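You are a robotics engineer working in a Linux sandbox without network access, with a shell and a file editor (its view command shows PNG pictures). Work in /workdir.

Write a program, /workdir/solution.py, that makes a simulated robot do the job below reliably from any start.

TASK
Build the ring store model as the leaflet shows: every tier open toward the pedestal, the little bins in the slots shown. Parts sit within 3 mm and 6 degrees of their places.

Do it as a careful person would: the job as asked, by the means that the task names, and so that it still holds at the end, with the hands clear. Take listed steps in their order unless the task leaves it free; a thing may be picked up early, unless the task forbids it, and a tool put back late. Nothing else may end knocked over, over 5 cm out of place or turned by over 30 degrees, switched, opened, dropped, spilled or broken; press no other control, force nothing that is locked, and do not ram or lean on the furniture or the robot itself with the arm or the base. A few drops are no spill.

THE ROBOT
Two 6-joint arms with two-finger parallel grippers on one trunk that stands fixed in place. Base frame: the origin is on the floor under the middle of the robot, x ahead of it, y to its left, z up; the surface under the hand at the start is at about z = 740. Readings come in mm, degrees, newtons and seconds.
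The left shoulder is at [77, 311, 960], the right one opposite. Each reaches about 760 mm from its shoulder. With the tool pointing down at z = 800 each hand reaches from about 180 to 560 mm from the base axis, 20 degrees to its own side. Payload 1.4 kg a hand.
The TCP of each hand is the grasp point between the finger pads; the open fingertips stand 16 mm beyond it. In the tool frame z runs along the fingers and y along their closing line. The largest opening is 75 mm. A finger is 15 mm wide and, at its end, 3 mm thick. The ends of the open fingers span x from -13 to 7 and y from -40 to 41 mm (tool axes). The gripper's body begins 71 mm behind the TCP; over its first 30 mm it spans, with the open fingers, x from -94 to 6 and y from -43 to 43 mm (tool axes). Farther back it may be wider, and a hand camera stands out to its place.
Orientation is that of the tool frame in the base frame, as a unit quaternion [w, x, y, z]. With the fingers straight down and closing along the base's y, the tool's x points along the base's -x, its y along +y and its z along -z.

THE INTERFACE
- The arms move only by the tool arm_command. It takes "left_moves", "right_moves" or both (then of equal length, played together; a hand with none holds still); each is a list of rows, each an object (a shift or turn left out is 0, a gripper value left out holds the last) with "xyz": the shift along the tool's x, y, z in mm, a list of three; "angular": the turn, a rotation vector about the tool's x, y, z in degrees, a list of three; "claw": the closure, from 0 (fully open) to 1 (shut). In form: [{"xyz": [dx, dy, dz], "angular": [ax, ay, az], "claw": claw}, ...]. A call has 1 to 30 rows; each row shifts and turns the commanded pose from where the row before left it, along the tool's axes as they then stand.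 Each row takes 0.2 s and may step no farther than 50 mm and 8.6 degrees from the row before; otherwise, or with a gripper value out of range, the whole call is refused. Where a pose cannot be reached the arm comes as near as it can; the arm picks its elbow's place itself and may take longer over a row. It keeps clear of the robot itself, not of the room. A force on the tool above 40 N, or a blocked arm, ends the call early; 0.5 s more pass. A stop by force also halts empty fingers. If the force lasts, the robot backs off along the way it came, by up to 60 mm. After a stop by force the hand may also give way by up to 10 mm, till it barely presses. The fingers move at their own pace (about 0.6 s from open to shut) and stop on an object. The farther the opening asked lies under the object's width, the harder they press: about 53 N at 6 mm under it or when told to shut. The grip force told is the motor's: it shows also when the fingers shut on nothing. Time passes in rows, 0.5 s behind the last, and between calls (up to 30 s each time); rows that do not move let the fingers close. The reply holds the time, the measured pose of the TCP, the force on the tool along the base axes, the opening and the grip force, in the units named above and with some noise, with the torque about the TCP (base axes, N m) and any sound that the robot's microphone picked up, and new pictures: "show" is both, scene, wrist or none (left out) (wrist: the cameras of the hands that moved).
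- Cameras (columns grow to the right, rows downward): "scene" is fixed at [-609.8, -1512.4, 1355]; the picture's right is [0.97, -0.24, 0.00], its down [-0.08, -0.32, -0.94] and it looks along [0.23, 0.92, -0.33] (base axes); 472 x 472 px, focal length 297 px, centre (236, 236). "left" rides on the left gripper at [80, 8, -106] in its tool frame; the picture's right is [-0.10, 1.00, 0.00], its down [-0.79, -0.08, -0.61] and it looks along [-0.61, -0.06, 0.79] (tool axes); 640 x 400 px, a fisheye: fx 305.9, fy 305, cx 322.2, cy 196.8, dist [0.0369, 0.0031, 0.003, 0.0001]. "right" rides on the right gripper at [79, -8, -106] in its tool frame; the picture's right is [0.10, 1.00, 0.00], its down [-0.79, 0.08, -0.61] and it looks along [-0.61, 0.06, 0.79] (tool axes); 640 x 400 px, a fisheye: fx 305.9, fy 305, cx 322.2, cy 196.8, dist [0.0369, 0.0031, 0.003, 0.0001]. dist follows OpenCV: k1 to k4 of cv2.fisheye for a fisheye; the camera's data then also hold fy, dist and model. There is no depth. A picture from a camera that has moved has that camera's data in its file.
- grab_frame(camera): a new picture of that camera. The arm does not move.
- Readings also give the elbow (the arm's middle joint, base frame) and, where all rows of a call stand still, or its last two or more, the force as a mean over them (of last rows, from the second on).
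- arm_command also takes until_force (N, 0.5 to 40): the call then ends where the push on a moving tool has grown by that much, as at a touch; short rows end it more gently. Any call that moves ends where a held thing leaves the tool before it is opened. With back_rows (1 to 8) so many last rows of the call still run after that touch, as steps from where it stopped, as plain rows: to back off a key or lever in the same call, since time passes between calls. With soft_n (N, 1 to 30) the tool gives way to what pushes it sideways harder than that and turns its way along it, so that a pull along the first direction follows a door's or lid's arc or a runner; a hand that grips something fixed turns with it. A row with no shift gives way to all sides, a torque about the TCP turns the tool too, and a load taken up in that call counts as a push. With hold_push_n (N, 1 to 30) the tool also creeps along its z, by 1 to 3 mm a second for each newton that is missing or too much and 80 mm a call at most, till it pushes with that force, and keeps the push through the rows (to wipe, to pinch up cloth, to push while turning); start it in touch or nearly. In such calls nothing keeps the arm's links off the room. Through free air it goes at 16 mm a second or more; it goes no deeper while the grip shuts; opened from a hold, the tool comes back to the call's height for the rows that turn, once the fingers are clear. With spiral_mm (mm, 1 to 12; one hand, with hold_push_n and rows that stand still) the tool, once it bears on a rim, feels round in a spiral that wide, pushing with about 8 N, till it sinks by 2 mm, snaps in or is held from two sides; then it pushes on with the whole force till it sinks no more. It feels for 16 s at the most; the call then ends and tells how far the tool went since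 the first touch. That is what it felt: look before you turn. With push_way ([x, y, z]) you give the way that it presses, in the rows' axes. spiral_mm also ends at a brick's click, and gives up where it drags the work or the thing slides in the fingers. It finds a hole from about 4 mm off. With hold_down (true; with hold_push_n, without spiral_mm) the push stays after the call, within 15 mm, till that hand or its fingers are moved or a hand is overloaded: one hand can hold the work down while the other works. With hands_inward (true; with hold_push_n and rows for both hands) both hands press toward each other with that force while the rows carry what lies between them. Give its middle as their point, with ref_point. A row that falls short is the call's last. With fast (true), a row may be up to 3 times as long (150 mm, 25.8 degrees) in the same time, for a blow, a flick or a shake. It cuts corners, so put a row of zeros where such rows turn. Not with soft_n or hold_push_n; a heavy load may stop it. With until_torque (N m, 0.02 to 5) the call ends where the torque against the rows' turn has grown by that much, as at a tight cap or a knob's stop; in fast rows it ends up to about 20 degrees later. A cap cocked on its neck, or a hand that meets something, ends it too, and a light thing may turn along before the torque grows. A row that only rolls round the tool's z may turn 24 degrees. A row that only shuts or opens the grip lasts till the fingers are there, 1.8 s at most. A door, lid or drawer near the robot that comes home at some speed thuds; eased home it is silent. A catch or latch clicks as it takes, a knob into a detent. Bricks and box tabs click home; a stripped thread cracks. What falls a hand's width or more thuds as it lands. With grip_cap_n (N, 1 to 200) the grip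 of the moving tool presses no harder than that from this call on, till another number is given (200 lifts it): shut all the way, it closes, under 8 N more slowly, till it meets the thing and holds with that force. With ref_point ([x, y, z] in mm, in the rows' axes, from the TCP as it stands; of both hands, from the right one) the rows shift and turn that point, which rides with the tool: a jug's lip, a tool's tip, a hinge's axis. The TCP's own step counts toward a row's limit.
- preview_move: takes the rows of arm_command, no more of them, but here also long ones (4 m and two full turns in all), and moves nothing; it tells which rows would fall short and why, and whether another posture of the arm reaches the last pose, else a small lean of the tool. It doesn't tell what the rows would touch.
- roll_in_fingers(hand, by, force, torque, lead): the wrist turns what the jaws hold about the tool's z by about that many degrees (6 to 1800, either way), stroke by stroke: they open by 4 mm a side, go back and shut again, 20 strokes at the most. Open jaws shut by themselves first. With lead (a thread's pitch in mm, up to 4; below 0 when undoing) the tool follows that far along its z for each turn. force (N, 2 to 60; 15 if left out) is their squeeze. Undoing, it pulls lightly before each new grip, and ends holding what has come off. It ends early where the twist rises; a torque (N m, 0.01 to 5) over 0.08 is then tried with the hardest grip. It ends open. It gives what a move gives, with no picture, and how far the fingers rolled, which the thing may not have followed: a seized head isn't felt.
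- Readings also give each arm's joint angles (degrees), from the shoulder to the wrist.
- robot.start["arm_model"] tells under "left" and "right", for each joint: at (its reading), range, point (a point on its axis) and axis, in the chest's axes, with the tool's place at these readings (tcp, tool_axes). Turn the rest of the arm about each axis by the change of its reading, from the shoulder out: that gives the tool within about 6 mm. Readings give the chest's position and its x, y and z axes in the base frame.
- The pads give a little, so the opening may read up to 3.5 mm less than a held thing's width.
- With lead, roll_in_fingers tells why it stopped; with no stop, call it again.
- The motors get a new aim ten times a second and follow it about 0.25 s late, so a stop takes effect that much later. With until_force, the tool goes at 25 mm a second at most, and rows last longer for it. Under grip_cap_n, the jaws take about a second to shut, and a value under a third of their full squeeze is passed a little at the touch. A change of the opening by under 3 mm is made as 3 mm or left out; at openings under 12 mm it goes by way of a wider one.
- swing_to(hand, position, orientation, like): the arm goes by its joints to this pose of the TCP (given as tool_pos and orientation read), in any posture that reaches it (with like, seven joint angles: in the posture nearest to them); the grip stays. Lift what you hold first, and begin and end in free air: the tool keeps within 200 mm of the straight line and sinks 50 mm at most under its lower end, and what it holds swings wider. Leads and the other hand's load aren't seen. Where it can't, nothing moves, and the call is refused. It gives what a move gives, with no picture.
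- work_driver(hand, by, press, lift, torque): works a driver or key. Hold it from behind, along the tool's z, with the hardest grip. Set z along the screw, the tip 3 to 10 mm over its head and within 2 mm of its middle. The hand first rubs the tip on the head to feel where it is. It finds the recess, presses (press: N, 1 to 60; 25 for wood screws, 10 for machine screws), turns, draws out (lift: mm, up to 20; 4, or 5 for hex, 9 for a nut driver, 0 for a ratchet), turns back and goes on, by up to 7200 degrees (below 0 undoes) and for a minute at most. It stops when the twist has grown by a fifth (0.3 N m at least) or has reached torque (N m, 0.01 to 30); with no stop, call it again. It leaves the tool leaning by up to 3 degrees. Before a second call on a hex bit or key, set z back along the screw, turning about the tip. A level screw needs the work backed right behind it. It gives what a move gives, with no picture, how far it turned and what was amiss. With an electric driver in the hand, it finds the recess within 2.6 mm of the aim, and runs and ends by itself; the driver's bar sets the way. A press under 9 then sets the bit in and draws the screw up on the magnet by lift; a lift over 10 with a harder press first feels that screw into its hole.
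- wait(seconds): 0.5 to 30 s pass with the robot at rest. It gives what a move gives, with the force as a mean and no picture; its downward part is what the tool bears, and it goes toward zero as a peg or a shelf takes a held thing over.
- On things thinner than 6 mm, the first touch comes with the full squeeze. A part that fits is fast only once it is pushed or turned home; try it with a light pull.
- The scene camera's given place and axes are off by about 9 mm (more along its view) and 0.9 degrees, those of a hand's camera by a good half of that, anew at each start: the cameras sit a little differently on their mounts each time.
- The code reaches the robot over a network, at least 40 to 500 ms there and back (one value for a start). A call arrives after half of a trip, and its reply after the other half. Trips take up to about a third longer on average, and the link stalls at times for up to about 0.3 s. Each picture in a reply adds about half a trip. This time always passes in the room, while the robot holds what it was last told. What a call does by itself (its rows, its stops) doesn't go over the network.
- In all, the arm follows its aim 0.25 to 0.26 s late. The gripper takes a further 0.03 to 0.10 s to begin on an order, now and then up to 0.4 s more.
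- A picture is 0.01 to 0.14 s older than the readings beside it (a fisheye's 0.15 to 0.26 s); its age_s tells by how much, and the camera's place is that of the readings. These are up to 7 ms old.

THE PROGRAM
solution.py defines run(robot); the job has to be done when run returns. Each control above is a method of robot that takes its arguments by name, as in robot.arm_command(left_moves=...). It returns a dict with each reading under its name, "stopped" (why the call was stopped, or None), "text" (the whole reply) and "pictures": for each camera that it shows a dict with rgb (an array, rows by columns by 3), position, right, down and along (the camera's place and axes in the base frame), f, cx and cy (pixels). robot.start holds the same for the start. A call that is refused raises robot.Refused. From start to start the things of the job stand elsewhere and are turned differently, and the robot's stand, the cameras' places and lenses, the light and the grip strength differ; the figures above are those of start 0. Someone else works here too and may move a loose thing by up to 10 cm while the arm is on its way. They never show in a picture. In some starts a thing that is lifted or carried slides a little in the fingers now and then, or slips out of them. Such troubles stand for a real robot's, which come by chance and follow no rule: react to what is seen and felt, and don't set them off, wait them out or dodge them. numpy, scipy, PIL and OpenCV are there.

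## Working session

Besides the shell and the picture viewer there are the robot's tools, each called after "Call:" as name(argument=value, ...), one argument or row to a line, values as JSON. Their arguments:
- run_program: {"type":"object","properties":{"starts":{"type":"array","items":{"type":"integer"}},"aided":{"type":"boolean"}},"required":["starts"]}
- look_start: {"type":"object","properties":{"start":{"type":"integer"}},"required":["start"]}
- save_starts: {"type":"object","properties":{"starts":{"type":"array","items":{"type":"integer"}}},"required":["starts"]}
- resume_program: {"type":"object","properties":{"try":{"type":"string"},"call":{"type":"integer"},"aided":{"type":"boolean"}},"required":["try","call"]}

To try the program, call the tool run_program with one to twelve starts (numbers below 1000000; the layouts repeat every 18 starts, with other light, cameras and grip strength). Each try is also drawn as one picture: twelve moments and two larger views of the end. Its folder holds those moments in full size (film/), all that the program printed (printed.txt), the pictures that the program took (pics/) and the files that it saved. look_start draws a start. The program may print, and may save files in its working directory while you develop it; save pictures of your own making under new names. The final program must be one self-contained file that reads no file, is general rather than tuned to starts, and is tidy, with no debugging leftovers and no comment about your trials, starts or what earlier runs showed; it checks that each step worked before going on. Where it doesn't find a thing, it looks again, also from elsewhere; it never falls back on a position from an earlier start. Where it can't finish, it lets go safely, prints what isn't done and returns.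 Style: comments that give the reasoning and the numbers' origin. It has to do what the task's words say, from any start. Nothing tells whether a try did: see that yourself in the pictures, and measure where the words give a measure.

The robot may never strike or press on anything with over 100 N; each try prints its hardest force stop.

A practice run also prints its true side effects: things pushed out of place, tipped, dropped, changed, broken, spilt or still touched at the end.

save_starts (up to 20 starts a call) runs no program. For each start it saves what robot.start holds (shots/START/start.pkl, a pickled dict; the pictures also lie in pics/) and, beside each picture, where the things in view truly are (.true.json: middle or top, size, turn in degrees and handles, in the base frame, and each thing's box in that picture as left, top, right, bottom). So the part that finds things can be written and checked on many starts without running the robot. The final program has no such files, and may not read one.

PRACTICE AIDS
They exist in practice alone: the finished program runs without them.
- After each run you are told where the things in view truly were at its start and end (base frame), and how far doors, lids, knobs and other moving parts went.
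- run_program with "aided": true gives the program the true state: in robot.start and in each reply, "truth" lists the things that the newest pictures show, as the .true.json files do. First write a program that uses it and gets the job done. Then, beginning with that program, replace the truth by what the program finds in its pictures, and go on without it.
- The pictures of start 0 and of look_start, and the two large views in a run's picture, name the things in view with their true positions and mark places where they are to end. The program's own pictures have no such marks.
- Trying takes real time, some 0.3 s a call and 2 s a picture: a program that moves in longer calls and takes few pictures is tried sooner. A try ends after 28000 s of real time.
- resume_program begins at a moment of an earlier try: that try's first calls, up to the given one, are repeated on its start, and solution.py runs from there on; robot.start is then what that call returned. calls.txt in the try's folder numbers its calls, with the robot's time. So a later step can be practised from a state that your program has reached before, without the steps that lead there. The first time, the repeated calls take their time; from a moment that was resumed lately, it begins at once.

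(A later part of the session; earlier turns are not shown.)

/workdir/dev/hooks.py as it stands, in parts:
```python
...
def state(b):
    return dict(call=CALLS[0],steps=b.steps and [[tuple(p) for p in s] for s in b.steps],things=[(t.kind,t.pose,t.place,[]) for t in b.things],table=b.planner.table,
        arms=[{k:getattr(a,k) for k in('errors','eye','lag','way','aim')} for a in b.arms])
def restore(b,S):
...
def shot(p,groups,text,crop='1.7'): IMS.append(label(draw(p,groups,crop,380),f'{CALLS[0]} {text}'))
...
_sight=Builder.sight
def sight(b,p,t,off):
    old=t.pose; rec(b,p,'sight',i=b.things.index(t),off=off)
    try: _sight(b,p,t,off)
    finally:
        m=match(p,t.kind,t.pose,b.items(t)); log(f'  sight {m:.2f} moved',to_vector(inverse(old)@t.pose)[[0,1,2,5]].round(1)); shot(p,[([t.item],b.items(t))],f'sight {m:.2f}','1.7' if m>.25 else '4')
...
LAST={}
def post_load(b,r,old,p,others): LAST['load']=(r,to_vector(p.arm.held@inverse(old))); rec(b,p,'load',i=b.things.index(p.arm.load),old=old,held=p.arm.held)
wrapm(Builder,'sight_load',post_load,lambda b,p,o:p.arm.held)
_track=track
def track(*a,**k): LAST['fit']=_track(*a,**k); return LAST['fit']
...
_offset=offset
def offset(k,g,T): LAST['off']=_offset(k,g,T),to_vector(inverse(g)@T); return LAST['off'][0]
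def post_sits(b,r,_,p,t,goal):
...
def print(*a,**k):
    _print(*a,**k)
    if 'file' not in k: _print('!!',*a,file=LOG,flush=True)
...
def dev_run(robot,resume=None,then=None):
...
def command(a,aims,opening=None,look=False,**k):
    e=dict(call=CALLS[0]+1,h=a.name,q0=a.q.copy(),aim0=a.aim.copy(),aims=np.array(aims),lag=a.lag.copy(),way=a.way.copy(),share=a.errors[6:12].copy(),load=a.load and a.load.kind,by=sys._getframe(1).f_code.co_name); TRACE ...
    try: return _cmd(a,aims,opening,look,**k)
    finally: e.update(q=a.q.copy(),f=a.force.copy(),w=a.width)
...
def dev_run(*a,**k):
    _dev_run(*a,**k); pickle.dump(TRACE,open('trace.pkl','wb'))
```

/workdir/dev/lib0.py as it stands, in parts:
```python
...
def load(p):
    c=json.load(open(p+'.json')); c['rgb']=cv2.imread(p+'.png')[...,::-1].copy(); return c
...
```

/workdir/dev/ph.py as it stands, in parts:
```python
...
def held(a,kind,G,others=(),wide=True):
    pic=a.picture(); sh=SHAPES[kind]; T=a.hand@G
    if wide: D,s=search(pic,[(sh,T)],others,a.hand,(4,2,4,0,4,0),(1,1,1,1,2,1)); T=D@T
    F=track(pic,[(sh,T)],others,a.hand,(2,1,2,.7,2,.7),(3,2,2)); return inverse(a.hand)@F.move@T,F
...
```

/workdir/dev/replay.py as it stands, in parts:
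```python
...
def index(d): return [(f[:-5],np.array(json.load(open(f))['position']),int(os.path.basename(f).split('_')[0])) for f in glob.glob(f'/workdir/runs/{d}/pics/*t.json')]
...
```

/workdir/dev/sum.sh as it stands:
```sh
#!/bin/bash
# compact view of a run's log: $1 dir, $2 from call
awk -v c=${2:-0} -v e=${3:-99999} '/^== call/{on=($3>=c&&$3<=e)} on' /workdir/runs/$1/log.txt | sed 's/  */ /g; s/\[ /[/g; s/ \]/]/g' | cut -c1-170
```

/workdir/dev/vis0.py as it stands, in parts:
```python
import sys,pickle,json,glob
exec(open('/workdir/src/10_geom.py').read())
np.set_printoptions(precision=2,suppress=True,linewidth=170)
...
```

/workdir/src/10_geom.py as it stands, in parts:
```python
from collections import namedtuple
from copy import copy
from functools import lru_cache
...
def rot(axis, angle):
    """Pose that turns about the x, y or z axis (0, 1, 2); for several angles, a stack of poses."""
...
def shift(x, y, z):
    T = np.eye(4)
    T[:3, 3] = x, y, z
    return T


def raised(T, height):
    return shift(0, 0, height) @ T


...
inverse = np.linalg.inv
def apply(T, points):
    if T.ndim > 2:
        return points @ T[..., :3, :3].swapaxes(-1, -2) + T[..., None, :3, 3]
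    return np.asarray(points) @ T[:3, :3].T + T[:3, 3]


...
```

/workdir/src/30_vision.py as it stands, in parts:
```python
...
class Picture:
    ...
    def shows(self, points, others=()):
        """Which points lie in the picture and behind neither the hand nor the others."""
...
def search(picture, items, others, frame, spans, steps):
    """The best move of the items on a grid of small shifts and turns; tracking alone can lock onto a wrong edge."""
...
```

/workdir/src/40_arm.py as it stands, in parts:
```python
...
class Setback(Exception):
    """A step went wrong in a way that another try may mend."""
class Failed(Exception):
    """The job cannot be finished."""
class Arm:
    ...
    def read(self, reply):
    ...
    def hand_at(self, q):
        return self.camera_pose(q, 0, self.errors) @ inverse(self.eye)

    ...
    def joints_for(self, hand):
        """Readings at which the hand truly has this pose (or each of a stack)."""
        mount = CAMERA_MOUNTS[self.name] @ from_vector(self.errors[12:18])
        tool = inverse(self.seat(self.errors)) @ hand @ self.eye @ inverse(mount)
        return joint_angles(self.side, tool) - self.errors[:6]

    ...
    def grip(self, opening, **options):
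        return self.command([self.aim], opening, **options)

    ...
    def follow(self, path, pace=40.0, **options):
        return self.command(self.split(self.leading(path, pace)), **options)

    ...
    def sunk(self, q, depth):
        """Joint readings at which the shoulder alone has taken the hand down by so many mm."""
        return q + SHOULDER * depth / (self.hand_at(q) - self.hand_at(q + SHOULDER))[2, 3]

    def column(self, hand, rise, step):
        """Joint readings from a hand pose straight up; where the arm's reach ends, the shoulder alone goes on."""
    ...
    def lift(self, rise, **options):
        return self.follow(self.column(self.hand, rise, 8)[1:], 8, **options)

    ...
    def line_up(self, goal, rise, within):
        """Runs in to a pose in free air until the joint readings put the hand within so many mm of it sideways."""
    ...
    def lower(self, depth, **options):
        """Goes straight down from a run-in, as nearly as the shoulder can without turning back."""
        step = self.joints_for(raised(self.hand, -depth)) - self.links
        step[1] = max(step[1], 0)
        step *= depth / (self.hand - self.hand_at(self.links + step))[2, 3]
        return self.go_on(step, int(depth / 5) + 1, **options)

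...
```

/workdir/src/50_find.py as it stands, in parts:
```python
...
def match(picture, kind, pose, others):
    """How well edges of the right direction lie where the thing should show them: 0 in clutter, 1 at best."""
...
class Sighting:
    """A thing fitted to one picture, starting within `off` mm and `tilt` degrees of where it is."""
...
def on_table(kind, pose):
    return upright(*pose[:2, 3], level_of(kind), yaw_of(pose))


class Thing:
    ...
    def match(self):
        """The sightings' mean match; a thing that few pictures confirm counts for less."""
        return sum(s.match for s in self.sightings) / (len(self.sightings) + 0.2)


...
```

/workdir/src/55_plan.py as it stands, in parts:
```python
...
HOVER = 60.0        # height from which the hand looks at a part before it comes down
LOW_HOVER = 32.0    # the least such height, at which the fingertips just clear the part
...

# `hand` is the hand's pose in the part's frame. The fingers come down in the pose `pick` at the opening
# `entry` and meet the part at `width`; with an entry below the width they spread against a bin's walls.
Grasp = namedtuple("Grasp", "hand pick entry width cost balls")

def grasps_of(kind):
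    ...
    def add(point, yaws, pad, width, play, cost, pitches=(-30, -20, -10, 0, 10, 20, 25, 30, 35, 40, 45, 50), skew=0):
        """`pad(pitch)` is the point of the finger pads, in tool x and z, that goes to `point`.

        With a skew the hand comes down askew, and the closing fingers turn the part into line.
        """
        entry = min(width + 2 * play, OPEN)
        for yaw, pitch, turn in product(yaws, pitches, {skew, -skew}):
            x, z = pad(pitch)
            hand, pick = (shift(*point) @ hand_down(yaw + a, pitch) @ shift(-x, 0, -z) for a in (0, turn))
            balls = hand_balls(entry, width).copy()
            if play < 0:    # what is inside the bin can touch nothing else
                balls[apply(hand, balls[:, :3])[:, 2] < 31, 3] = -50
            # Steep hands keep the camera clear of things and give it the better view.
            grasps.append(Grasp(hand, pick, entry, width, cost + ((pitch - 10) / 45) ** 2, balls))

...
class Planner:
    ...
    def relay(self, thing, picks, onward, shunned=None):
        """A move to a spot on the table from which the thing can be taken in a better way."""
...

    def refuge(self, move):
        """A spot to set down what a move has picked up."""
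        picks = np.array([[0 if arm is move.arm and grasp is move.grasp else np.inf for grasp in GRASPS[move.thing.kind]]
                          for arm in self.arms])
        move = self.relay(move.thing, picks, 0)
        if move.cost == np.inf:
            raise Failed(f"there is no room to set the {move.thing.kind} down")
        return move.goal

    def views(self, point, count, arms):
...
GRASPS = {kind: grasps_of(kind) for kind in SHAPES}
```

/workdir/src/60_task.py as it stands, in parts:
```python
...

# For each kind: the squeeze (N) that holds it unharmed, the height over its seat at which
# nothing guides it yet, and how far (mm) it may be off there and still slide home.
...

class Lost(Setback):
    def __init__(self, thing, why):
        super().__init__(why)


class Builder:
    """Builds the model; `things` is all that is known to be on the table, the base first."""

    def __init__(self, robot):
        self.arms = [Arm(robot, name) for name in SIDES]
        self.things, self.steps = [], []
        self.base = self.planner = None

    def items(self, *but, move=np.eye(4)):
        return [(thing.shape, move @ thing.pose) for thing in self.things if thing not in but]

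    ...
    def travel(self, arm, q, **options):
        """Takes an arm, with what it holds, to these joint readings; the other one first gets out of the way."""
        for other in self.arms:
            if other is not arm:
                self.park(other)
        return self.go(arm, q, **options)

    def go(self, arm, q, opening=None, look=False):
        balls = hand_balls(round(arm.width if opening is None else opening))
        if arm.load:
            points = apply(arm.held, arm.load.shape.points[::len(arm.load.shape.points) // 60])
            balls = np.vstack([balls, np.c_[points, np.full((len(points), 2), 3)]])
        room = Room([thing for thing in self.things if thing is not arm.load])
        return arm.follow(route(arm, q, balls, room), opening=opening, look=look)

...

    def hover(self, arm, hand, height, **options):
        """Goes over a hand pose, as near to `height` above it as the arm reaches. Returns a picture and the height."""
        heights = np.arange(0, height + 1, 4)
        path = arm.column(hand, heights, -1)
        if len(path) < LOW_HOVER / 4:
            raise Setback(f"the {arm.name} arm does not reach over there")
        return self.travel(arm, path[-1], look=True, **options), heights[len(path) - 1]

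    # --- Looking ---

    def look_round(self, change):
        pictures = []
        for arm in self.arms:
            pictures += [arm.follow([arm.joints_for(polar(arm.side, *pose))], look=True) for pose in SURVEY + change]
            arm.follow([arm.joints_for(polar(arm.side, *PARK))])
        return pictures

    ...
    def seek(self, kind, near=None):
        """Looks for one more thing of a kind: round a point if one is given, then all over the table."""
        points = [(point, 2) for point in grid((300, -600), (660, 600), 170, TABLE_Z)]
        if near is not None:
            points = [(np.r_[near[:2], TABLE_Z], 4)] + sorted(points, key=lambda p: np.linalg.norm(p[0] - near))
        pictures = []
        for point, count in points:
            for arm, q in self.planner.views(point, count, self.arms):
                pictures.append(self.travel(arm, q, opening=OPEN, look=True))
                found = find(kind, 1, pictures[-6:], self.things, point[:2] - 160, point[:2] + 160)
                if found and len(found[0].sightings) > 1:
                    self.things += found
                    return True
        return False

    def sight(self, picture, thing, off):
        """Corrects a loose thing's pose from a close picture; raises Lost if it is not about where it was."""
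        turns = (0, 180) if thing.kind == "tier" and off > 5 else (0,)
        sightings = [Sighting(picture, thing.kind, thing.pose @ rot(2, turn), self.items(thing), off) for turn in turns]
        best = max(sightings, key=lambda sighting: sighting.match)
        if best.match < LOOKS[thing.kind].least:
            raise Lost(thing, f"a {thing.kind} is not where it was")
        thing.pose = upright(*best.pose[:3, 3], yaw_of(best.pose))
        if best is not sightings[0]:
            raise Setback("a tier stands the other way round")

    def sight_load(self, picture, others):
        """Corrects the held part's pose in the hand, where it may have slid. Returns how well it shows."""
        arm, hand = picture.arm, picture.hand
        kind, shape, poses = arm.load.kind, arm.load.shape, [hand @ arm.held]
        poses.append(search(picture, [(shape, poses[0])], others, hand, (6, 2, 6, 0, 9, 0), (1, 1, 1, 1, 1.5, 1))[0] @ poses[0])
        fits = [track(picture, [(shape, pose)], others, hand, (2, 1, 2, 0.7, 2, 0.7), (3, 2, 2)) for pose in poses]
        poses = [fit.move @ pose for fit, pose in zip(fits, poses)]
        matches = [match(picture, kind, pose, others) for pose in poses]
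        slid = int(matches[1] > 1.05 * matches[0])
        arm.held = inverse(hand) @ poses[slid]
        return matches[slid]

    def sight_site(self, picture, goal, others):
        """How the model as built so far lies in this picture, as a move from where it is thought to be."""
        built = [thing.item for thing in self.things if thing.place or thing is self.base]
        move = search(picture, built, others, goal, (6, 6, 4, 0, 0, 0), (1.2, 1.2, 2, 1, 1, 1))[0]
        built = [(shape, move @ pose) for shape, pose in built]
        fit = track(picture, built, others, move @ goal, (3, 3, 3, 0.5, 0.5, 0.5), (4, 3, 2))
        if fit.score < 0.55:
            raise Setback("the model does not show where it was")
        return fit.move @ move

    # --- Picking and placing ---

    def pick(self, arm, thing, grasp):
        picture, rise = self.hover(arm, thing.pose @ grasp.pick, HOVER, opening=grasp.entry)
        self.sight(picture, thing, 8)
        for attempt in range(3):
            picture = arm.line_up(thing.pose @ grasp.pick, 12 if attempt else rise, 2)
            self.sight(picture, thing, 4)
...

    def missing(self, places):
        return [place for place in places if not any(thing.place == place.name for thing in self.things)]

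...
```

```bash
cd /workdir && python - <<'E'
s=open('src/55_plan.py').read()
s=s.replace('''    def refuge(self, move):
        """A spot to set down what a move has picked up."""
        picks = np.array([[0 if arm is move.arm and grasp is move.grasp else np.inf for grasp in GRASPS[move.thing.kind]]
                          for arm in self.arms])
        move = self.relay(move.thing, picks, 0)
        if move.cost == np.inf:
            raise Failed(f"there is no room to set the {move.thing.kind} down")
        return move.goal
''','''    def refuge(self, arm):
        """A spot to set down what an arm holds."""
        picks = np.array([[0 if other is arm and grasp is arm.grasp else np.inf for grasp in GRASPS[arm.load.kind]]
                          for other in self.arms])
        move = self.relay(arm.load, picks, 0)
        if move.cost == np.inf:
            raise Failed(f"there is no room to set the {arm.load.kind} down")
        return move.goal
''')
open('src/55_plan.py','w').write(s)

s=open('src/60_task.py').read()
s=s.replace(s[s.index('# For each kind: the squeeze'):s.index('def offset(')],'''# For each kind: the squeeze (N) that holds it unharmed, the height over its seat at which nothing
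# touches it yet, how far (mm) it may be off there and still slide home, and how far once it is down.
# Pegs leave about 1 mm of play and let a part down nowhere else; a bin has only its tier's posts.
Handling = namedtuple("Handling", "squeeze clear play rest")
HANDLING = {"tier": Handling(20, 10, 1.0, 3), "bin": Handling(8, 28, 1.5, 2), "beam": Handling(25, 10, 1.2, 3),
            "sign": Handling(15, 10, 1.0, 3), "pedestal": Handling(15, 13, 1.0, 3), "figure": Handling(15, 12, 1.0, 3)}
PEG_BELOW = 6.0     # mm from that height down to where the pegs take hold
PRESS = 3.5         # mm commanded past a seat; the arm gives 1.3 N a mm, so this presses with about 5 N
SLIDE = 20.0        # mm that a part may slide down in the fingers before it leaves them
CLOSE = 1.3         # a close picture must match this many times better than a distant one


''')
s=s.replace(s[s.index('class Lost('):s.index('class Builder')],'')
s=s.replace('''            points = apply(arm.held, arm.load.shape.points[::len(arm.load.shape.points) // 60])
''','''            points = arm.load.shape.points[::len(arm.load.shape.points) // 60]
            points = apply(arm.held, np.vstack([points, points - SLIDE / 2 * UP]))
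''')
s=s.replace(s[s.index('    def hover('):s.index('    # --- Looking')],'''    def hover(self, arm, hand, height, **options):
        """Goes to a height over a hand pose and takes a picture."""
        return self.travel(arm, arm.column(hand, height, 4)[-1], look=True, **options)

''')
s=s.replace('''                pictures.append(self.travel(arm, q, opening=OPEN, look=True))
''','''                with mending():
                    pictures.append(self.travel(arm, q, opening=OPEN, look=True))
''')
s=s.replace('class Builder:','''@contextmanager
def mending():
    """Reports a setback, and goes on after the block."""
    try:
        yield
    except Setback as setback:
        print(f"Setback: {setback}.")


class Builder:''')
s=s[:s.index('    def sight(self')]+'''    def sight(self, picture, thing, off):
        """Corrects a loose thing's pose from a close picture, if that shows it within `off` mm of where it was."""
        turns = (0, 180) if thing.kind == "tier" and off > 5 else (0,)
        sightings = [Sighting(picture, thing.kind, thing.pose @ rot(2, turn), self.items(thing), off) for turn in turns]
        best = max(sightings, key=lambda sighting: sighting.match)
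        if best.match < CLOSE * LOOKS[thing.kind].least:
            return False
        thing.pose = best.pose
        if best is not sightings[0]:
            raise Setback("a tier stands the other way round")
        return True

    def expect(self, picture, thing, off):
        thing.lost = not self.sight(picture, thing, off)
        if thing.lost:
            raise Setback(f"a {thing.kind} is not where it was")

    def sight_load(self, picture, others):
        """Corrects the held part's pose in the hand, where it may have slid. Returns whether it shows."""
        arm, hand = picture.arm, picture.hand
        kind, shape, least = arm.load.kind, arm.load.shape, LOOKS[arm.load.kind].least

        def fitted(pose, trust):
            pose = track(picture, [(shape, pose)], others, hand, (2, 1, 2, 0.7, 2, 0.7), (3, 2, 2)).move @ pose
            return trust * match(picture, kind, pose, others), pose

        fits = [fitted(hand @ arm.held, 1.05)]
        for z, x in product((0, SLIDE / 2, SLIDE), (0, SLIDE / 2, -SLIDE / 2)):
            pose = hand @ shift(x, 0, z) @ arm.held
            move = search(picture, [(shape, pose)], others, hand, (6, 2, 6, 0, 9, 0), (1, 1, 1, 1, 1.5, 1))[0]
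            fits.append(fitted(move @ pose, 0.9 if x or z else 1))
            best, pose = max(fits, key=lambda fit: fit[0])
            if best > CLOSE * least:
                break
        if best > least:
            arm.held = inverse(hand) @ pose
        return best > least

    def sight_site(self, picture, goal, others):
        """How the model as built so far lies in this picture, as a move from where it is thought to be."""
        built = [thing.item for thing in self.things if thing.place or thing is self.base]
        move = search(picture, built, others, goal, (6, 6, 4, 0, 0, 0), (1.2, 1.2, 2, 1, 1, 1))[0]
        built = [(shape, move @ pose) for shape, pose in built]
        fit = track(picture, built, others, move @ goal, (3, 3, 3, 0.5, 0.5, 0.5), (4, 3, 2))
        if fit.score < 0.55:
            raise Setback("the model does not show where it was")
        return fit.move @ move

    # --- Picking and placing ---

    def pick(self, arm, thing, grasp):
        for attempt in range(4):
            self.expect(self.hover(arm, thing.pose @ grasp.pick, HOVER, opening=grasp.entry), thing, 8)
            goal = thing.pose @ grasp.pick
            arm.line_up(raised(goal, LOW_HOVER), HOVER - LOW_HOVER, 1.5)
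            picture = arm.lower((arm.hand - goal)[2, 3], look=True)
            self.sight(picture, thing, 4)       # from down here, a neighbour may hide the part
            if np.linalg.norm((inverse(thing.pose @ grasp.pick) @ picture.hand)[:3, 3]) < 4 + attempt / 2:
                break
        else:
            raise Setback(f"the fingers do not get round the {thing.kind}")
        arm.grip(grasp.aim, grip_cap_n=HANDLING[thing.kind].squeeze)
        # The pads give by up to 3.5 mm; a bin's walls meet tapered fingers wider apart the less deep they stand.
        if abs(arm.width - grasp.width) > (7 if grasp.aim else 4.2):
            arm.grip(grasp.entry)
            raise Setback(f"the fingers did not get hold of the {thing.kind}")
        # Closing fingers centre the part between them, and turn it into line.
        arm.load, arm.grasp = thing, grasp
        arm.held = inverse(picture.hand) @ thing.pose @ grasp.pick @ inverse(grasp.hand)
        arm.held[1, 3] = inverse(grasp.hand)[1, 3]
        arm.lift(25)
        self.check_grip(arm)

    def check_grip(self, arm):
        """Fingers that have got to their aim are empty."""
        if abs(arm.width - arm.grasp.aim) < 1.3:
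            thing, arm.load = arm.load, None
            thing.pose, thing.lost = on_table(thing.kind, arm.hand @ arm.held), True
            raise Setback(f"the {thing.kind} has slipped out of the fingers")

    def release(self, arm):
        """Lets go, and looks at the part from above."""
        # With the press taken off the shoulder, the hand does not drop when the fingers open.
        arm.command([arm.aim - SHOULDER * (arm.aim - arm.q - arm.sag)])
        arm.load.pose, arm.load = arm.hand @ arm.held, None
        arm.grip(arm.grasp.entry)
        return arm.lift(45, look=True)

    def set_down(self, arm, spot):
        thing = arm.load
        picture = self.hover(arm, spot @ inverse(arm.held), 30 + SLIDE)
        self.check_grip(arm)
        self.sight_load(picture, self.items(thing))
        arm.line_up(raised(spot, 10) @ inverse(arm.held), 30, 3)
        arm.lower((arm.hand @ arm.held - spot)[2, 3] + PRESS)
        picture = self.release(arm)
        thing.pose = on_table(thing.kind, thing.pose)
        self.expect(picture, thing, 5)

    def seat(self, arm, goal):
        """Sets the held part into its place. Each picture shows both it and the model, so the arm's errors cancel."""
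        thing, handling, site = arm.load, HANDLING[arm.load.kind], np.eye(4)
        # A bin must come straight down between the posts; the last few mm onto pegs are surer along an arc.
        descend, arc = (arm.lower, 0) if thing.kind == "bin" else (arm.sink, PEG_BELOW)

        def measure(picture):
            nonlocal site
            self.check_grip(arm)
            if not self.sight_load(picture, self.items(thing, move=site)):
                raise Setback(f"the {thing.kind} does not show in the fingers")
            site = self.sight_site(picture, goal, [(thing.shape, picture.hand @ arm.held)])
            return offset(thing.kind, site @ goal, picture.hand @ arm.held)

        def stray(hand):
            return (hand @ arm.held - site @ goal)[:2, 3]

        measure(self.hover(arm, goal @ inverse(arm.held), handling.clear + 20 + SLIDE))
        drift = np.zeros(2)
        for attempt in range(10):
            aim = shift(*-drift, handling.clear - arc)
            q = arm.sunk(arm.joints_for(aim @ site @ goal @ inverse(arm.held)), -arc)
            arm.line_up(arm.hand_at(q), 20, handling.play)
            height = measure(arm.command([arm.aim], look=True))[1]
            landing = arm.hand_at(arm.sunk(arm.links, height - handling.clear + arc)) if arc else arm.hand
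            if offset(thing.kind, aim @ site @ goal, landing @ arm.held)[0] > handling.play * (1.3 + attempt / 5):
                continue
            foreseen = stray(landing)
            aside, height, _ = measure(descend(height + PRESS, look=True))
            if height > SEATED and aside < 2:       # in line, but friction has taken up the press
                aside, height, _ = measure(descend(height + PRESS / 2, look=True))
            if height < SEATED and aside < handling.rest + attempt / 20:
                return
            drift += 0.5 * (stray(arm.hand) - foreseen - drift)
            if arc:
                arm.follow([arm.sunk(arm.links, height - handling.clear)], 4)
            else:
                arm.lift(handling.clear - height)
        raise Setback(f"the {thing.kind} does not go home")

    def sits(self, picture, thing, goal):
        """Whether a part that has been let go sits in its place; if it does not, its pose is corrected."""
        site = self.sight_site(picture, goal, [thing.item])
        sighting = Sighting(picture, thing.kind, site @ goal, self.items(thing, move=site), 5)
        thing.lost = sighting.match < LOOKS[thing.kind].least
        if thing.lost:
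            raise Setback(f"the {thing.kind} is not where it was put")
        aside, height, turn = offset(thing.kind, site @ goal, sighting.pose)
        # The task allows 3 mm and 6 degrees; the rest is left for the measurement's own error.
        good = aside < HANDLING[thing.kind].rest + 0.4 and height < SEATED + 0.4 and turn < 4
        thing.pose = goal if good else inverse(site) @ sighting.pose
        return good

    def carry(self, move):
        arm, thing = move.arm, move.thing
        for _ in range(3):
            self.pick(arm, thing, move.grasp)
            if move.place is None:
                return self.set_down(arm, move.goal)
            self.seat(arm, move.goal)
            if self.sits(self.release(arm), thing, move.goal):
                thing.place = move.place
                return
        raise Failed(f"the {move.place} does not stay in its place")

    def empty(self, arm):
        """Takes a hand clear, and sets down on the table what it holds."""
        for _ in range(4):
            with mending():
                arm.lift(HOVER / 2)
                if arm.load:
                    self.check_grip(arm)
                    self.set_down(arm, self.planner.refuge(arm))
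                return
        raise Failed(f"the {arm.name} hand does not get clear")

    def attempt(self, move):
        """Carries out a move. After a setback the hand is empty again and all is where it is thought to be."""
        with mending():
            return self.carry(move)
        move.thing.failed.append((move.arm, move.grasp))
        self.empty(move.arm)
        for thing in [thing for thing in self.things if thing.lost]:
            self.things.remove(thing)
            if not self.seek(thing.kind, thing.pose[:3, 3]):
                raise Failed(f"a {thing.kind} is nowhere to be found upright on the table")

'''+s[s.index('    def missing('):]
s=s.replace("CLOSE = 1.3 ","SEATED = 2.2        # a part that is home reads under 1 mm high, one that rests on its pegs 3.5 mm or more\nCLOSE = 1.3 ")
open('src/60_task.py','w').write(s)

s=open('src/55_plan.py').read()
s=s.replace('''# `hand` is the hand's pose in the part's frame. The fingers come down in the pose `pick` at the opening
# `entry` and meet the part at `width`; with an entry below the width they spread against a bin's walls.
Grasp = namedtuple("Grasp", "hand pick entry width cost balls")''','''# `hand` is the hand's pose in the part's frame. The fingers come down in the pose `pick` at the opening `entry`
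# and meet the part at `width` on their way to `aim`: they either shut on it or spread against a bin's walls.
Grasp = namedtuple("Grasp", "hand pick entry width aim cost balls")''')
s=s.replace("entry = min(width + 2 * play, OPEN)","entry, aim = min(width + 2 * play, OPEN), 0 if play > 0 else width + 12")
s=s.replace("Grasp(hand, pick, entry, width, cost","Grasp(hand, pick, entry, width, aim, cost")
open('src/55_plan.py','w').write(s)
s=open('src/10_geom.py').read()
s=s.replace("from copy import copy","from contextlib import contextmanager\nfrom copy import copy")
open('src/10_geom.py','w').write(s)

s=open('dev/hooks.py').read()
s=s.replace("('errors','eye','lag','way','aim')","('errors','eye','sag','way','aim')").replace("lag=a.lag.copy()","lag=a.sag.copy()")
s=s.replace("    try: _sight(b,p,t,off)\n","    try: return _sight(b,p,t,off)\n")
s=s.replace("LAST['load']=(r,","LAST['load']=(match(p,p.arm.load.kind,p.hand@p.arm.held,others),")
s=s.replace("held=p.arm.held)\n","held=p.arm.held); r or shot(p,[([(p.arm.load.shape,p.hand@p.arm.held)],[])],f\"load {LAST['load'][0]:.2f}\",'2.5')\n")
open('dev/hooks.py','w').write(s)
E
cat > solution.py <<'E'
exec(open('/workdir/dev/hooks.py').read())
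def run(robot): dev_run(robot)
E
python -c "exec(open('/workdir/dev/dev.py').read())" && ls dev/lay*; python dev/tplan.py 4 9 10 11 12 13 17 2>&1 | cut -c1-400
```

```text
dev/lay0.pkl
dev/lay10.pkl
dev/lay11.pkl
dev/lay12.pkl
dev/lay13.pkl
dev/lay17.pkl
dev/lay2.pkl
dev/lay4.pkl
dev/lay9.pkl
4 10s ti:Rw44y-180p-10=1.9 >ti:Lw58y-90p10=1.2 >ti:Lw58y-90p-10=1.4 be:Lw9y35p35=2.2
9 16s >bi:Rw16y-90p10=1.6 >ti:Lw58y90p10=1.3 >bi:Rw56y0p45o=3.9 >si:Rw59y-90p0=3.0 >fi:Rw18y-90p10=3.8 fi:Rw18y-90p40=2.7
10 10s >ti:Lw58y-90p0=2.5 >bi:Rw56y0p25o=3.9 >fi:Rw48y0p40=3.5
11 17s RESCUE bin [ 670. -119.]>[ 500. -340.] Rw37y-90p40So >ti:Lw58y90p10=1.2 >ti:Lw58y90p45=2.1 >bi:Rw37y-90p45o=3.6 >si:Rw59y-90p25=1.3 >bi:Rw37y-90p45So=5.1 >be:Lw9y35p45S=8.2 fi:Rw18y-90p40=2.2
12 15s >be:Lw9y-163p-10=2.8 ti:Lw58y90p50=2.2 >bi:Rw16y-90p-5=1.6 >be:Lw9y-180p0=2.8
13 10s RESCUE bin [ 220. -121.]>[ 290. -310.] Rw16y-90p-20 RESCUE tier [223. -47.]>[290. 230.] Lw44y0p-10 ti:Rw44y-180p-10=2.1 >ti:Lw44y-180p20=2.3 >bi:Rw16y-90p0=1.4
17 13s >bi:Rw56y-180p35o=2.9 >bi:Rw56y0p20o=4.1 >be:Lw9y162p25=3.4
```

Call:
run_program(
  starts=[0,3],
)

```text
start 0: the program ran to its end; ended at 1377 s after 379 calls; force stops 0; side effects: none; picture: runs/025_start0/film.png
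truly, at the start (base frame, mm): model base middle [478.0, 46.0, 751.0], turned -88.0 degrees; rack tier middle [290.0, 257.0, 762.0], turned -37.0 degrees; rack tier middle [384.0, 250.0, 762.0], turned 79.0 degrees; rack tier middle [295.0, 474.0, 762.0], turned 49.0 degrees; model bin middle [372.0, -393.0, 755.0], turned 97.0 degrees; model bin middle [334.0, -502.0, 755.0], turned 62.0 degrees; rack tier middle [294.0, 128.0, 762.0], turned -18.0 degrees; rack tier middle [465.0, 392.0, 762.0], turned -52.0 degrees; rack tier middle [331.0, 359.0, 762.0], turned 65.0 degrees; model bin middle [296.0, -402.0, 755.0], turned 144.0 degrees; model bin middle [420.0, -152.0, 755.0], turned -94.0 degrees; rack tier middle [482.0, 266.0, 762.0], turned 157.0 degrees; rack tier middle [683.0, 404.0, 762.0], turned 115.0 degrees; rack tier middle [414.0, 516.0, 762.0], turned 163.0 degrees; model bin middle [310.0, -110.0, 755.0], turned 70.0 degrees; model bin middle [513.0, -181.0, 755.0], turned -66.0 degrees
truly, at the end (base frame, mm): model base middle [478.0, 46.0, 751.0], turned -88.0 degrees; rack tier middle [519.0, 129.0, 815.0], turned -52.0 degrees; model bin middle [517.0, 127.0, 772.0], turned 127.0 degrees; model bin middle [334.0, -502.0, 755.0], turned 62.0 degrees; rack tier middle [526.0, -33.0, 776.0], turned -122.0 degrees; rack tier middle [548.0, 49.0, 776.0], turned -87.0 degrees; rack tier middle [548.0, 49.0, 815.0], turned -87.0 degrees; model bin middle [545.0, 51.0, 811.0], turned 93.0 degrees; model bin middle [524.0, -31.0, 772.0], turned -122.0 degrees; rack tier middle [683.0, 404.0, 762.0], turned 115.0 degrees; rack tier middle [526.0, -33.0, 815.0], turned -122.0 degrees; model bin middle [310.0, -110.0, 755.0], turned 70.0 degrees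; model bin middle [513.0, -181.0, 755.0], turned -66.0 degrees; model bin middle [524.0, -31.0, 811.0], turned 58.0 degrees; model pedestal middle [548.0, -340.0, 768.0], turned -98.0 degrees; model arm middle [406.0, -279.0, 781.0], turned 43.0 degrees
Setback: a tier is not where it was.
Setback: the left arm fell short: stopped in row 5 (left hand): the held thing left the tool; the commanded pose is now the measured one.
Setback: the tier has slipped out of the fingers.
Setback: the right arm does not reach there.
Setback: a tier is not where it was.
EXC Failed('a tier is nowhere to be found upright on the table')
calls 379 real 638 missing ['tier 3 of the left tower', 'tier 3 of the middle tower', 'tier 3 of the right tower']

start 3: the program ran to its end; ended at 1528 s after 463 calls; force stops 0; side effects: none; picture: runs/025_start3/film.png
truly, at the start (base frame, mm): model base middle [445.0, -10.0, 751.0], turned -90.0 degrees; rack tier middle [274.0, 192.0, 762.0], turned -3.0 degrees; rack tier middle [277.0, 62.0, 762.0], turned -81.0 degrees; rack tier middle [289.0, 434.0, 762.0], turned 105.0 degrees; model bin middle [275.0, -49.0, 755.0], turned 60.0 degrees; model bin middle [598.0, -246.0, 755.0], turned -18.0 degrees; rack tier middle [305.0, 305.0, 762.0], turned 178.0 degrees; rack tier middle [365.0, 198.0, 762.0], turned 144.0 degrees; rack tier middle [372.0, 407.0, 762.0], turned -5.0 degrees; model bin middle [295.0, -347.0, 755.0], turned 83.0 degrees; model bin middle [441.0, -361.0, 755.0], turned 70.0 degrees; rack tier middle [685.0, 313.0, 762.0], turned 143.0 degrees; rack tier middle [467.0, 280.0, 762.0], turned 65.0 degrees; rack tier middle [471.0, 431.0, 762.0], turned 53.0 degrees; model bin middle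 [365.0, -230.0, 755.0], turned 61.0 degrees; model bin middle [595.0, -163.0, 755.0], turned -166.0 degrees
truly, at the end (base frame, mm): model base middle [445.0, -10.0, 751.0], turned -90.0 degrees; rack tier middle [488.0, -91.0, 776.0], turned -125.0 degrees; rack tier middle [489.0, -91.0, 815.0], turned -125.0 degrees; rack tier middle [489.0, 70.0, 854.0], turned -55.0 degrees; model bin middle [486.0, -90.0, 811.0], turned -126.0 degrees; model bin middle [512.0, -9.0, 811.0], turned -90.0 degrees; rack tier middle [489.0, 71.0, 776.0], turned -55.0 degrees; rack tier middle [489.0, 71.0, 815.0], turned -55.0 degrees; rack tier middle [514.0, -10.0, 776.0], turned -90.0 degrees; model bin middle [512.0, -10.0, 850.0], turned 89.0 degrees; model bin middle [486.0, -89.0, 772.0], turned 55.0 degrees; rack tier middle [514.0, -11.0, 854.0], turned -90.0 degrees; rack tier middle [489.0, -91.0, 854.0], turned -125.0 degrees; rack tier middle [514.0, -11.0, 815.0], turned -90.0 degrees; model bin middle [486.0, -88.0, 850.0], turned 54.0 degrees; model bin middle [485.0, 68.0, 850.0], turned -57.0 degrees
Setback: a tier is not where it was.
Setback: the fingers do not get round the bin.
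calls 463 real 714 missing []
```

```bash
cd /workdir && python - <<'E'
import json,glob
seen={}
for f in glob.glob('shots/*/pics/*.true.json'):
    for t in json.load(open(f))['things']: seen.setdefault(t['name'],set()).add(tuple(t['size']))
print(seen)
E
dev/sum.sh 025_start3 0 | grep -v '^ grip' | awk '/^== call/{on=($6!="tier")} on' | cut -c1-130
```

```text
{'model base': {(280.0, 220.0, 22.0)}, 'rack tier': {(58.0, 56.0, 44.0)}, 'model bin': {(35.0, 54.0, 30.0)}}
== call 80 real 146 bin [452. -355. 71.] Rw16y-90p15 cost 0.3 -> bin 1 of the right tower
 sight 0.83 moved [0.7 1. 1.2 -0.2]
 sight 0.79 moved [-0.4 0.6 -0.2 0.3]
 87 rel [0.7 2.1 66.9 -0.6 0.1 -0.3] site [0.4 -0.2 0.] 0.78 load 0.76 [0.2 -0.9 -0.9] f [1. -0. 2.]
 90 rel [2.1 0.2 26.1 1.2 0. -0.2] site [-1.1 1.2 -0.] 0.78 load 0.73 [-0.2 1.1 1.3] f [-2. -1. 2.]
 93 rel [0.9 -1.4 27.5 0.1 0.1 0.2] site [-1.1 1. 0.1] 0.79 load 0.72 [-0.1 0.3 0.] f [0. -0. 2.]
 94 rel [0. -0.9 0.9 0. 0.2 0.1] site [-1.3 1.5 0.] 0.77 load 0.75 [-0.1 0.1 -0.1] f [2. 1. 6.]
 sits True [0.6 1.3 0.3] [-0. -0.6 1.3 -0.1] site 0.79
== call 97 real 167 bin [539. -374. 90.] Rw16y-90p30 cost 0.6 -> bin 1 of the left tower
 sight 0.82 moved [0.6 -0. -0. -0.6]
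 sight 0.74 moved [0.2 0.3 0.6 0.4]
 104 rel [10.8 3.2 63.1 1.4 0.7 0.7] site [3.7 -1.2 0.8] 0.76 load 0.79 [-0.3 0.6 0.3] f [1. 1. 2.]
 106 rel [4.2 -2.6 28.5 -0.7 -0.2 0.3] site [1. -0.2 0.5] 0.75 load 0.78 [0.2 0. -0.] f [1. 0. 4.]
 111 rel [1.1 -2.5 28.5 -0.6 0.1 0.1] site [0.5 0.3 0.6] 0.76 load 0.77 [0.2 0.4 -0.3] f [1. 0. 2.]
 113 rel [1. 0.4 27.4 -0.1 -0.1 0.3] site [0.4 0.5 0.4] 0.75 load 0.79 [0.1 0. -0.1] f [1. 1. 2.]
 114 rel [1.4 -1.4 0.7 -0.5 -0.2 0.4] site [0.7 0.6 0.5] 0.77 load 0.75 [0.2 -0.2 0.] f [-0. -1. 3.]
 sits True [1.9 0.6 0.4] [1.7 -0.9 0.6 0.] site 0.76
== call 178 real 285 bin [279. -45. 61.] Rw16y90p15 cost 0.5 -> bin 2 of the right tower
 sight 0.79 moved [-0.4 -0.2 1.4 -0.2]
 sight 0.76 moved [0.8 0.6 -0.2 0.5]
 188 rel [0.6 4.6 72.8 0.8 0.3 -0.5] site [-0.6 -1.1 0.1] 0.76 load 0.78 [-0.6 0.4 -0.6] f [7. 4. 1.]
 190 rel [-3. 0.7 31. 0.4 0.9 -0.] site [0.2 -1.4 0.2] 0.75 load 0.79 [0.2 -0.3 -0.2] f [-0. 0. 2.]
 192 rel [-0.2 0.1 28.9 1.1 -0.3 0.1] site [0.7 -1.8 0.3] 0.74 load 0.75 [0.3 -0.7 -1.2] f [-0. -0. 2.]
 193 rel [0.2 0. 0.7 0.6 -0.3 0.] site [1.1 -2.6 0.2] 0.75 load 0.68 [-0.4 0.9 0.5] f [1. -0. 4.]
 sits True [0.7 1. 0.7] [0.3 -0.4 1. -0.6] site 0.75
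== call 196 real 312 bin [608. -235. 163.] Rw16y-90p30 cost 1.3 -> bin 2 of the middle tower
 sight 0.76 moved [-0.3 -1.9 0.3 -0.2]
 sight 0.63 moved [0.9 -0.8 0.4 0.3]
 203 rel [2.1 3.2 64.2 1.4 -0.2 0.6] site [1.9 1. 0.2] 0.73 load 0.70 [-0.3 -0.7 0.2] f [8. 6. 0.]
 206 rel [0.8 -0.5 29.1 -0.2 -0.4 0.1] site [1. 0.9 0.5] 0.72 load 0.76 [0.2 0.2 0.2] f [1. -0. 2.]
 207 rel [1.5 -1.1 0.7 -0.2 -0.5 0.] site [0.2 1.2 0.5] 0.72 load 0.74 [0.4 -0.4 0.] f [0. 1. 4.]
 sits True [2.1 0.7 0.5] [1.7 -0.7 0.7 0.5] site 0.71
== call 285 real 442 bin [374. -224. 62.] Rw16y-90p-5 cost 1.0 -> bin 3 of the right tower
 sight 0.82 moved [-0.7 2.9 1.4 0.1]
 sight 0.75 moved [0.3 1.3 0.5 0.3]
 sight 0.82 moved [0.7 -0.6 -0.6 -0.1]
 sight 0.73 moved [-1.2 0.5 0.9 -0.1]
 sight 0.84 moved [0.8 -0.4 -0.5 -0.3]
 sight 0.73 moved [-0.2 1.1 0.8 0.4]
 sight 0.81 moved [1.6 -0.1 -0.9 -0.2]
 sight 0.73 moved [-1. 0.3 0.6 0.2]
!! Setback: the fingers do not get round the bin.
== call 300 real 458 bin [369. -221. 62.] Rw16y-90p15 cost 0.9 -> bin 3 of the right tower
 sight 0.82 moved [0.5 -2.3 -1.2 0.1]
 sight 0.75 moved [-0.4 -0.4 -0.3 -0.]
 307 rel [-1. -1.3 71.8 0.5 0.1 -0.1] site [1.6 1.7 0.7] 0.74 load 0.83 [-0.3 -0.1 0.5] f [-5. -3. -1.]
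 310 rel [1.3 0.4 26.5 0.2 0.4 0.2] site [-0.9 1.8 0.8] 0.73 load 0.79 [0.1 0.1 0.2] f [-0. -1. 2.]
 311 rel [1.7 0.4 -0.1 -0. 0.3 0.1] site [-0.6 2.9 0.9] 0.73 load 0.76 [-0.1 0.3 -0.1] f [1. -0. 4.]
 sits True [2. 0.9 0.3] [1.6 1.1 0.9 -0.2] site 0.74
== call 314 real 483 bin [306. -343. 84.] Rw16y-90p5 cost 1.8 -> [320. -340. 150.]
 sight 0.79 moved [2. 1.1 1.6 -0.1]
 sight 0.74 moved [-0. 0.7 0.1 0.6]
 sight 0.82 moved [-1.7 -2.6 1.4 -0.7]
== call 329 real 498 bin [322. -340. 149.] Rw16y-90p30 cost 0.5 -> bin 3 of the middle tower
 sight 0.85 moved [0.2 -1.3 -0.6 -0.1]
 sight 0.66 moved [0.3 -0.6 -0.1 0.2]
 336 rel [-1.8 -0.9 71.7 -0.1 0.5 0.6] site [3.3 0.7 0.9] 0.68 load 0.78 [-0.6 0.4 -0.3] f [7. 4. 1.]
 339 rel [0.9 0.4 26.1 -0.3 0.4 -0.1] site [2.3 1.6 0.7] 0.67 load 0.72 [0.6 -0.6 -0.3] f [2. 0. 1.]
 340 rel [2.1 -0.7 0.3 -0.3 0.4 -0.] site [2.4 2.3 0.8] 0.68 load 0.71 [0.3 -0.1 0.1] f [0. 0. 2.]
 344 rel [2. -0.2 27.6 -0.4 -0. 0.4] site [2. 1.6 0.8] 0.67 load 0.74 [-0.2 0.6 -0.1] f [1. -1. 3.]
 347 rel [-0.5 -0.7 28.7 -0.5 0.1 -0.7] site [2.1 1.9 0.8] 0.66 load 0.75 [0.2 0.1 -0.3] f [0. -0. 3.]
 348 rel [0. -0.9 0.1 -0.5 0. -0.6] site [2.1 2.3 0.8] 0.67 load 0.72 [0.4 -0.3 0.2] f [1. -0. 4.]
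 sits True [0.8 0.3 0.6] [0.1 -0.6 0.3 -0.6] site 0.66
== call 351 real 535 bin [602. -151. 15.] Rw56y0p25 cost 3.1 -> [560. -220. 75.]
 sight 0.84 moved [0.9 3.7 0.6 0.2]
 sight 0.84 moved [-1.6 -1.1 -0.4 0.6]
 sight 0.85 moved [0.6 -0.9 -0.2 0.1]
== call 362 real 547 bin [560. -219. 74.] Rw16y-90p35 cost 0.8 -> bin 3 of the left tower
 sight 0.86 moved [-0.3 -0.1 -0.1 -0.]
 sight 0.69 moved [-0.7 1.5 0.6 0.1]
 368 rel [1.4 -0.6 70.6 0.5 -0. 0.8] site [2.7 -0.3 0.6] 0.72 load 0.82 [0.6 1.4 0.6] f [6. 6. 2.]
 371 rel [0.5 -0.8 28.6 -0.3 0.3 -0.9] site [1.6 -0.9 0.8] 0.65 load 0.82 [0.4 0.4 0.1] f [1. 0. 3.]
 372 rel [0.7 -1.6 -0.1 -0.6 0.3 -1.2] site [2.5 -0.1 0.9] 0.65 load 0.76 [0.2 0.2 0.] f [-0. -1. 6.]
 375 rel [1.4 0.8 27.8 -0. -0.4 0.2] site [1.9 -0.7 0.6] 0.65 load 0.82 [0.2 0.5 -0.1] f [0. 0. 2.]
 376 rel [1.2 -1.4 -0.1 -0.6 -0.4 -0.2] site [2.1 -0.1 0.8] 0.64 load 0.72 [0.3 -0. -0.2] f [-0. -1. 4.]
 sits True [2. 0.9 1.2] [0.2 1.6 0.9 -1.2] site 0.66
== call 379 real 581 beam [595. 279. -90.] Lw9y35p20 cost 1.3 -> beam
 sight 0.79 moved [-0.6 0.4 -0.2 -0.3]
 sight 0.79 moved [-1.3 -0.3 -0.5 0.]
 386 rel [8.1 -7.7 39.3 -1. 1.5 -0.] site [-0.1 1.3 2.9] 0.72 load 0.84 [-1.1 -2.2 0.1] f [10. -5. 2.]
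 390 rel [0.9 1.5 14.5 1.2 -0.3 -0.] site [-0.7 0.9 -1.1] 0.72 load 0.84 [-0.1 0. -0.] f [1. 1. 2.]
 391 rel [-0.2 -0.7 0.7 0.1 0.1 0.1] site [-0.9 1. -0.9] 0.72 load 0.87 [0.7 -0.9 -0.2] f [-3. 2. 4.]
 sits True [0.3 0.3 0.1] [0.2 -0.2 0.3 0.] site 0.72
== call 394 real 606 sign [512. -286. 20.] Rw59y-90p20 cost 0.1 -> sign
 sight 0.77 moved [-0.2 3.2 1.4 0.7]
 sight 0.75 moved [0.4 1.7 0.1 -0.4]
 402 rel [0.6 1.4 43.3 0.9 0.3 1.1] site [2.4 0.8 0.5] 0.72 load 0.74 [0.1 3.8 -0.2] f [0. 1. 1.]
 406 rel [2.9 -4.8 10.9 -1.6 -0.7 0.1] site [2.8 2.4 -0.] 0.71 load 0.69 [0.3 -0.3 -0.3] f [1. -1. 3.]
 409 rel [1.8 -3.9 10.1 -1.3 -0.9 -0.2] site [2.8 2.5 0.1] 0.71 load 0.69 [0.2 -0.2 -0.1] f [1. -0. 3.]
 410 rel [0.7 -2.3 6.6 -1. -0.4 -0.3] site [2.1 2.2 0.2] 0.72 load 0.71 [0.1 -0.2 -0.] f [-2. -1. 8.]
 414 rel [1.9 -4.1 10.9 -1.1 -0.6 -0.3] site [2.4 2.7 0.3] 0.71 load 0.68 [0. -0. -0.1] f [0. -1. 3.]
 415 rel [-0.8 1.1 2. -0.4 0.1 -0.1] site [2.7 2.5 -0.] 0.71 load 0.73 [0.5 -0.6 -0.3] f [-1. -1. 8.]
 sits True [1.5 2.3 0.3] [-0.5 1.4 2.3 -0.1] site 0.71
== call 418 real 642 pedestal [409. -507. -1.] Rw31y0p10 cost 0.0 -> pedestal
 sight 0.65 moved [0.4 1.8 -0.9 -0.]
 sight 0.63 moved [-1.6 -0.3 1.1 -0.]
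 426 rel [6.5 3.3 49.5 -0.2 0.1 1.3] site [2.2 0.7 1.2] 0.71 load 0.62 [-0.2 -0.6 -0.2] f [0. 1. 1.]
 429 rel [2.4 -3.3 12.9 -0.7 -0.3 -0.4] site [1.6 1. 1.] 0.70 load 0.73 [0.1 -0.2 -0.] f [0. -0. 2.]
 432 rel [2. -2.8 13.1 -0.8 -0.7 0.3] site [2. 1. 1.2] 0.70 load 0.74 [-0. 0. 0.] f [1. 1. 2.]
 433 rel [0.2 0.5 -0.6 0.2 -0.4 0.1] site [2.6 1. 0.8] 0.70 load 0.71 [0. -0.1 -0.5] f [1. 0. 4.]
 sits True [0.5 -1.2 0.2] [0.4 0.4 -1.2 -0.] site 0.70
== call 436 real 667 figure [278. -178. 160.] Lw18y90p20 cost 0.1 -> figure
 sight 0.68 moved [-0.5 -1.2 2.5 0.1]
 sight 0.73 moved [-1.4 -1. -0.9 -0.1]
 444 rel [-0.3 0.2 49.7 -0.3 0.4 -0.7] site [0.9 0.3 0.1] 0.73 load 0.62 [-3.1 -2.1 -0.2] f [2. -1. 2.]
 447 rel [2.5 2.2 12.4 0.6 -0.7 -0.4] site [0.7 -0.3 -0.4] 0.73 load 0.61 [0.1 -0.1 -0.] f [1. 1. 2.]
 448 rel [1.8 1.5 8.2 0.4 -0.3 -0.3] site [0.7 -0.8 -1.7] 0.72 load 0.61 [0. -0. -0.1] f [-4. 5. 5.]
 452 rel [1.7 -0.1 10.4 0.4 -0.7 0.1] site [0.5 -0.2 -0.5] 0.72 load 0.61 [0.1 -0.1 -0.] f [2. 0. 3.]
 453 rel [1.7 -0. 8.2 0.7 -0.4 0.1] site [1. -0.7 -1.6] 0.73 load 0.59 [-0. 0.1 0.] f [-5. 7. 6.]
 454 rel [1.9 0.3 8.1 0.5 0.4 0.2] site [0.6 -1. -2.4] 0.73 load 0.61 [-0.1 -0.1 0.1] f [-4. 5. 11.]
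 458 rel [1.4 -0.2 9.6 0.6 -0.8 -0.4] site [0.4 0.3 -0.5] 0.73 load 0.61 [0. -0.1 -0.] f [1. 0. 2.]
 459 rel [-0.5 -1.9 1.2 -0.2 0.1 -0.1] site [0.7 -0.2 -0.8] 0.73 load 0.60 [-0.1 0.1 0.3] f [0. 2. 5.]
 sits True [2.1 2. 0.3] [-0.6 -2. 2. 0.] site 0.73
!! calls 463 real 714 missing []
```

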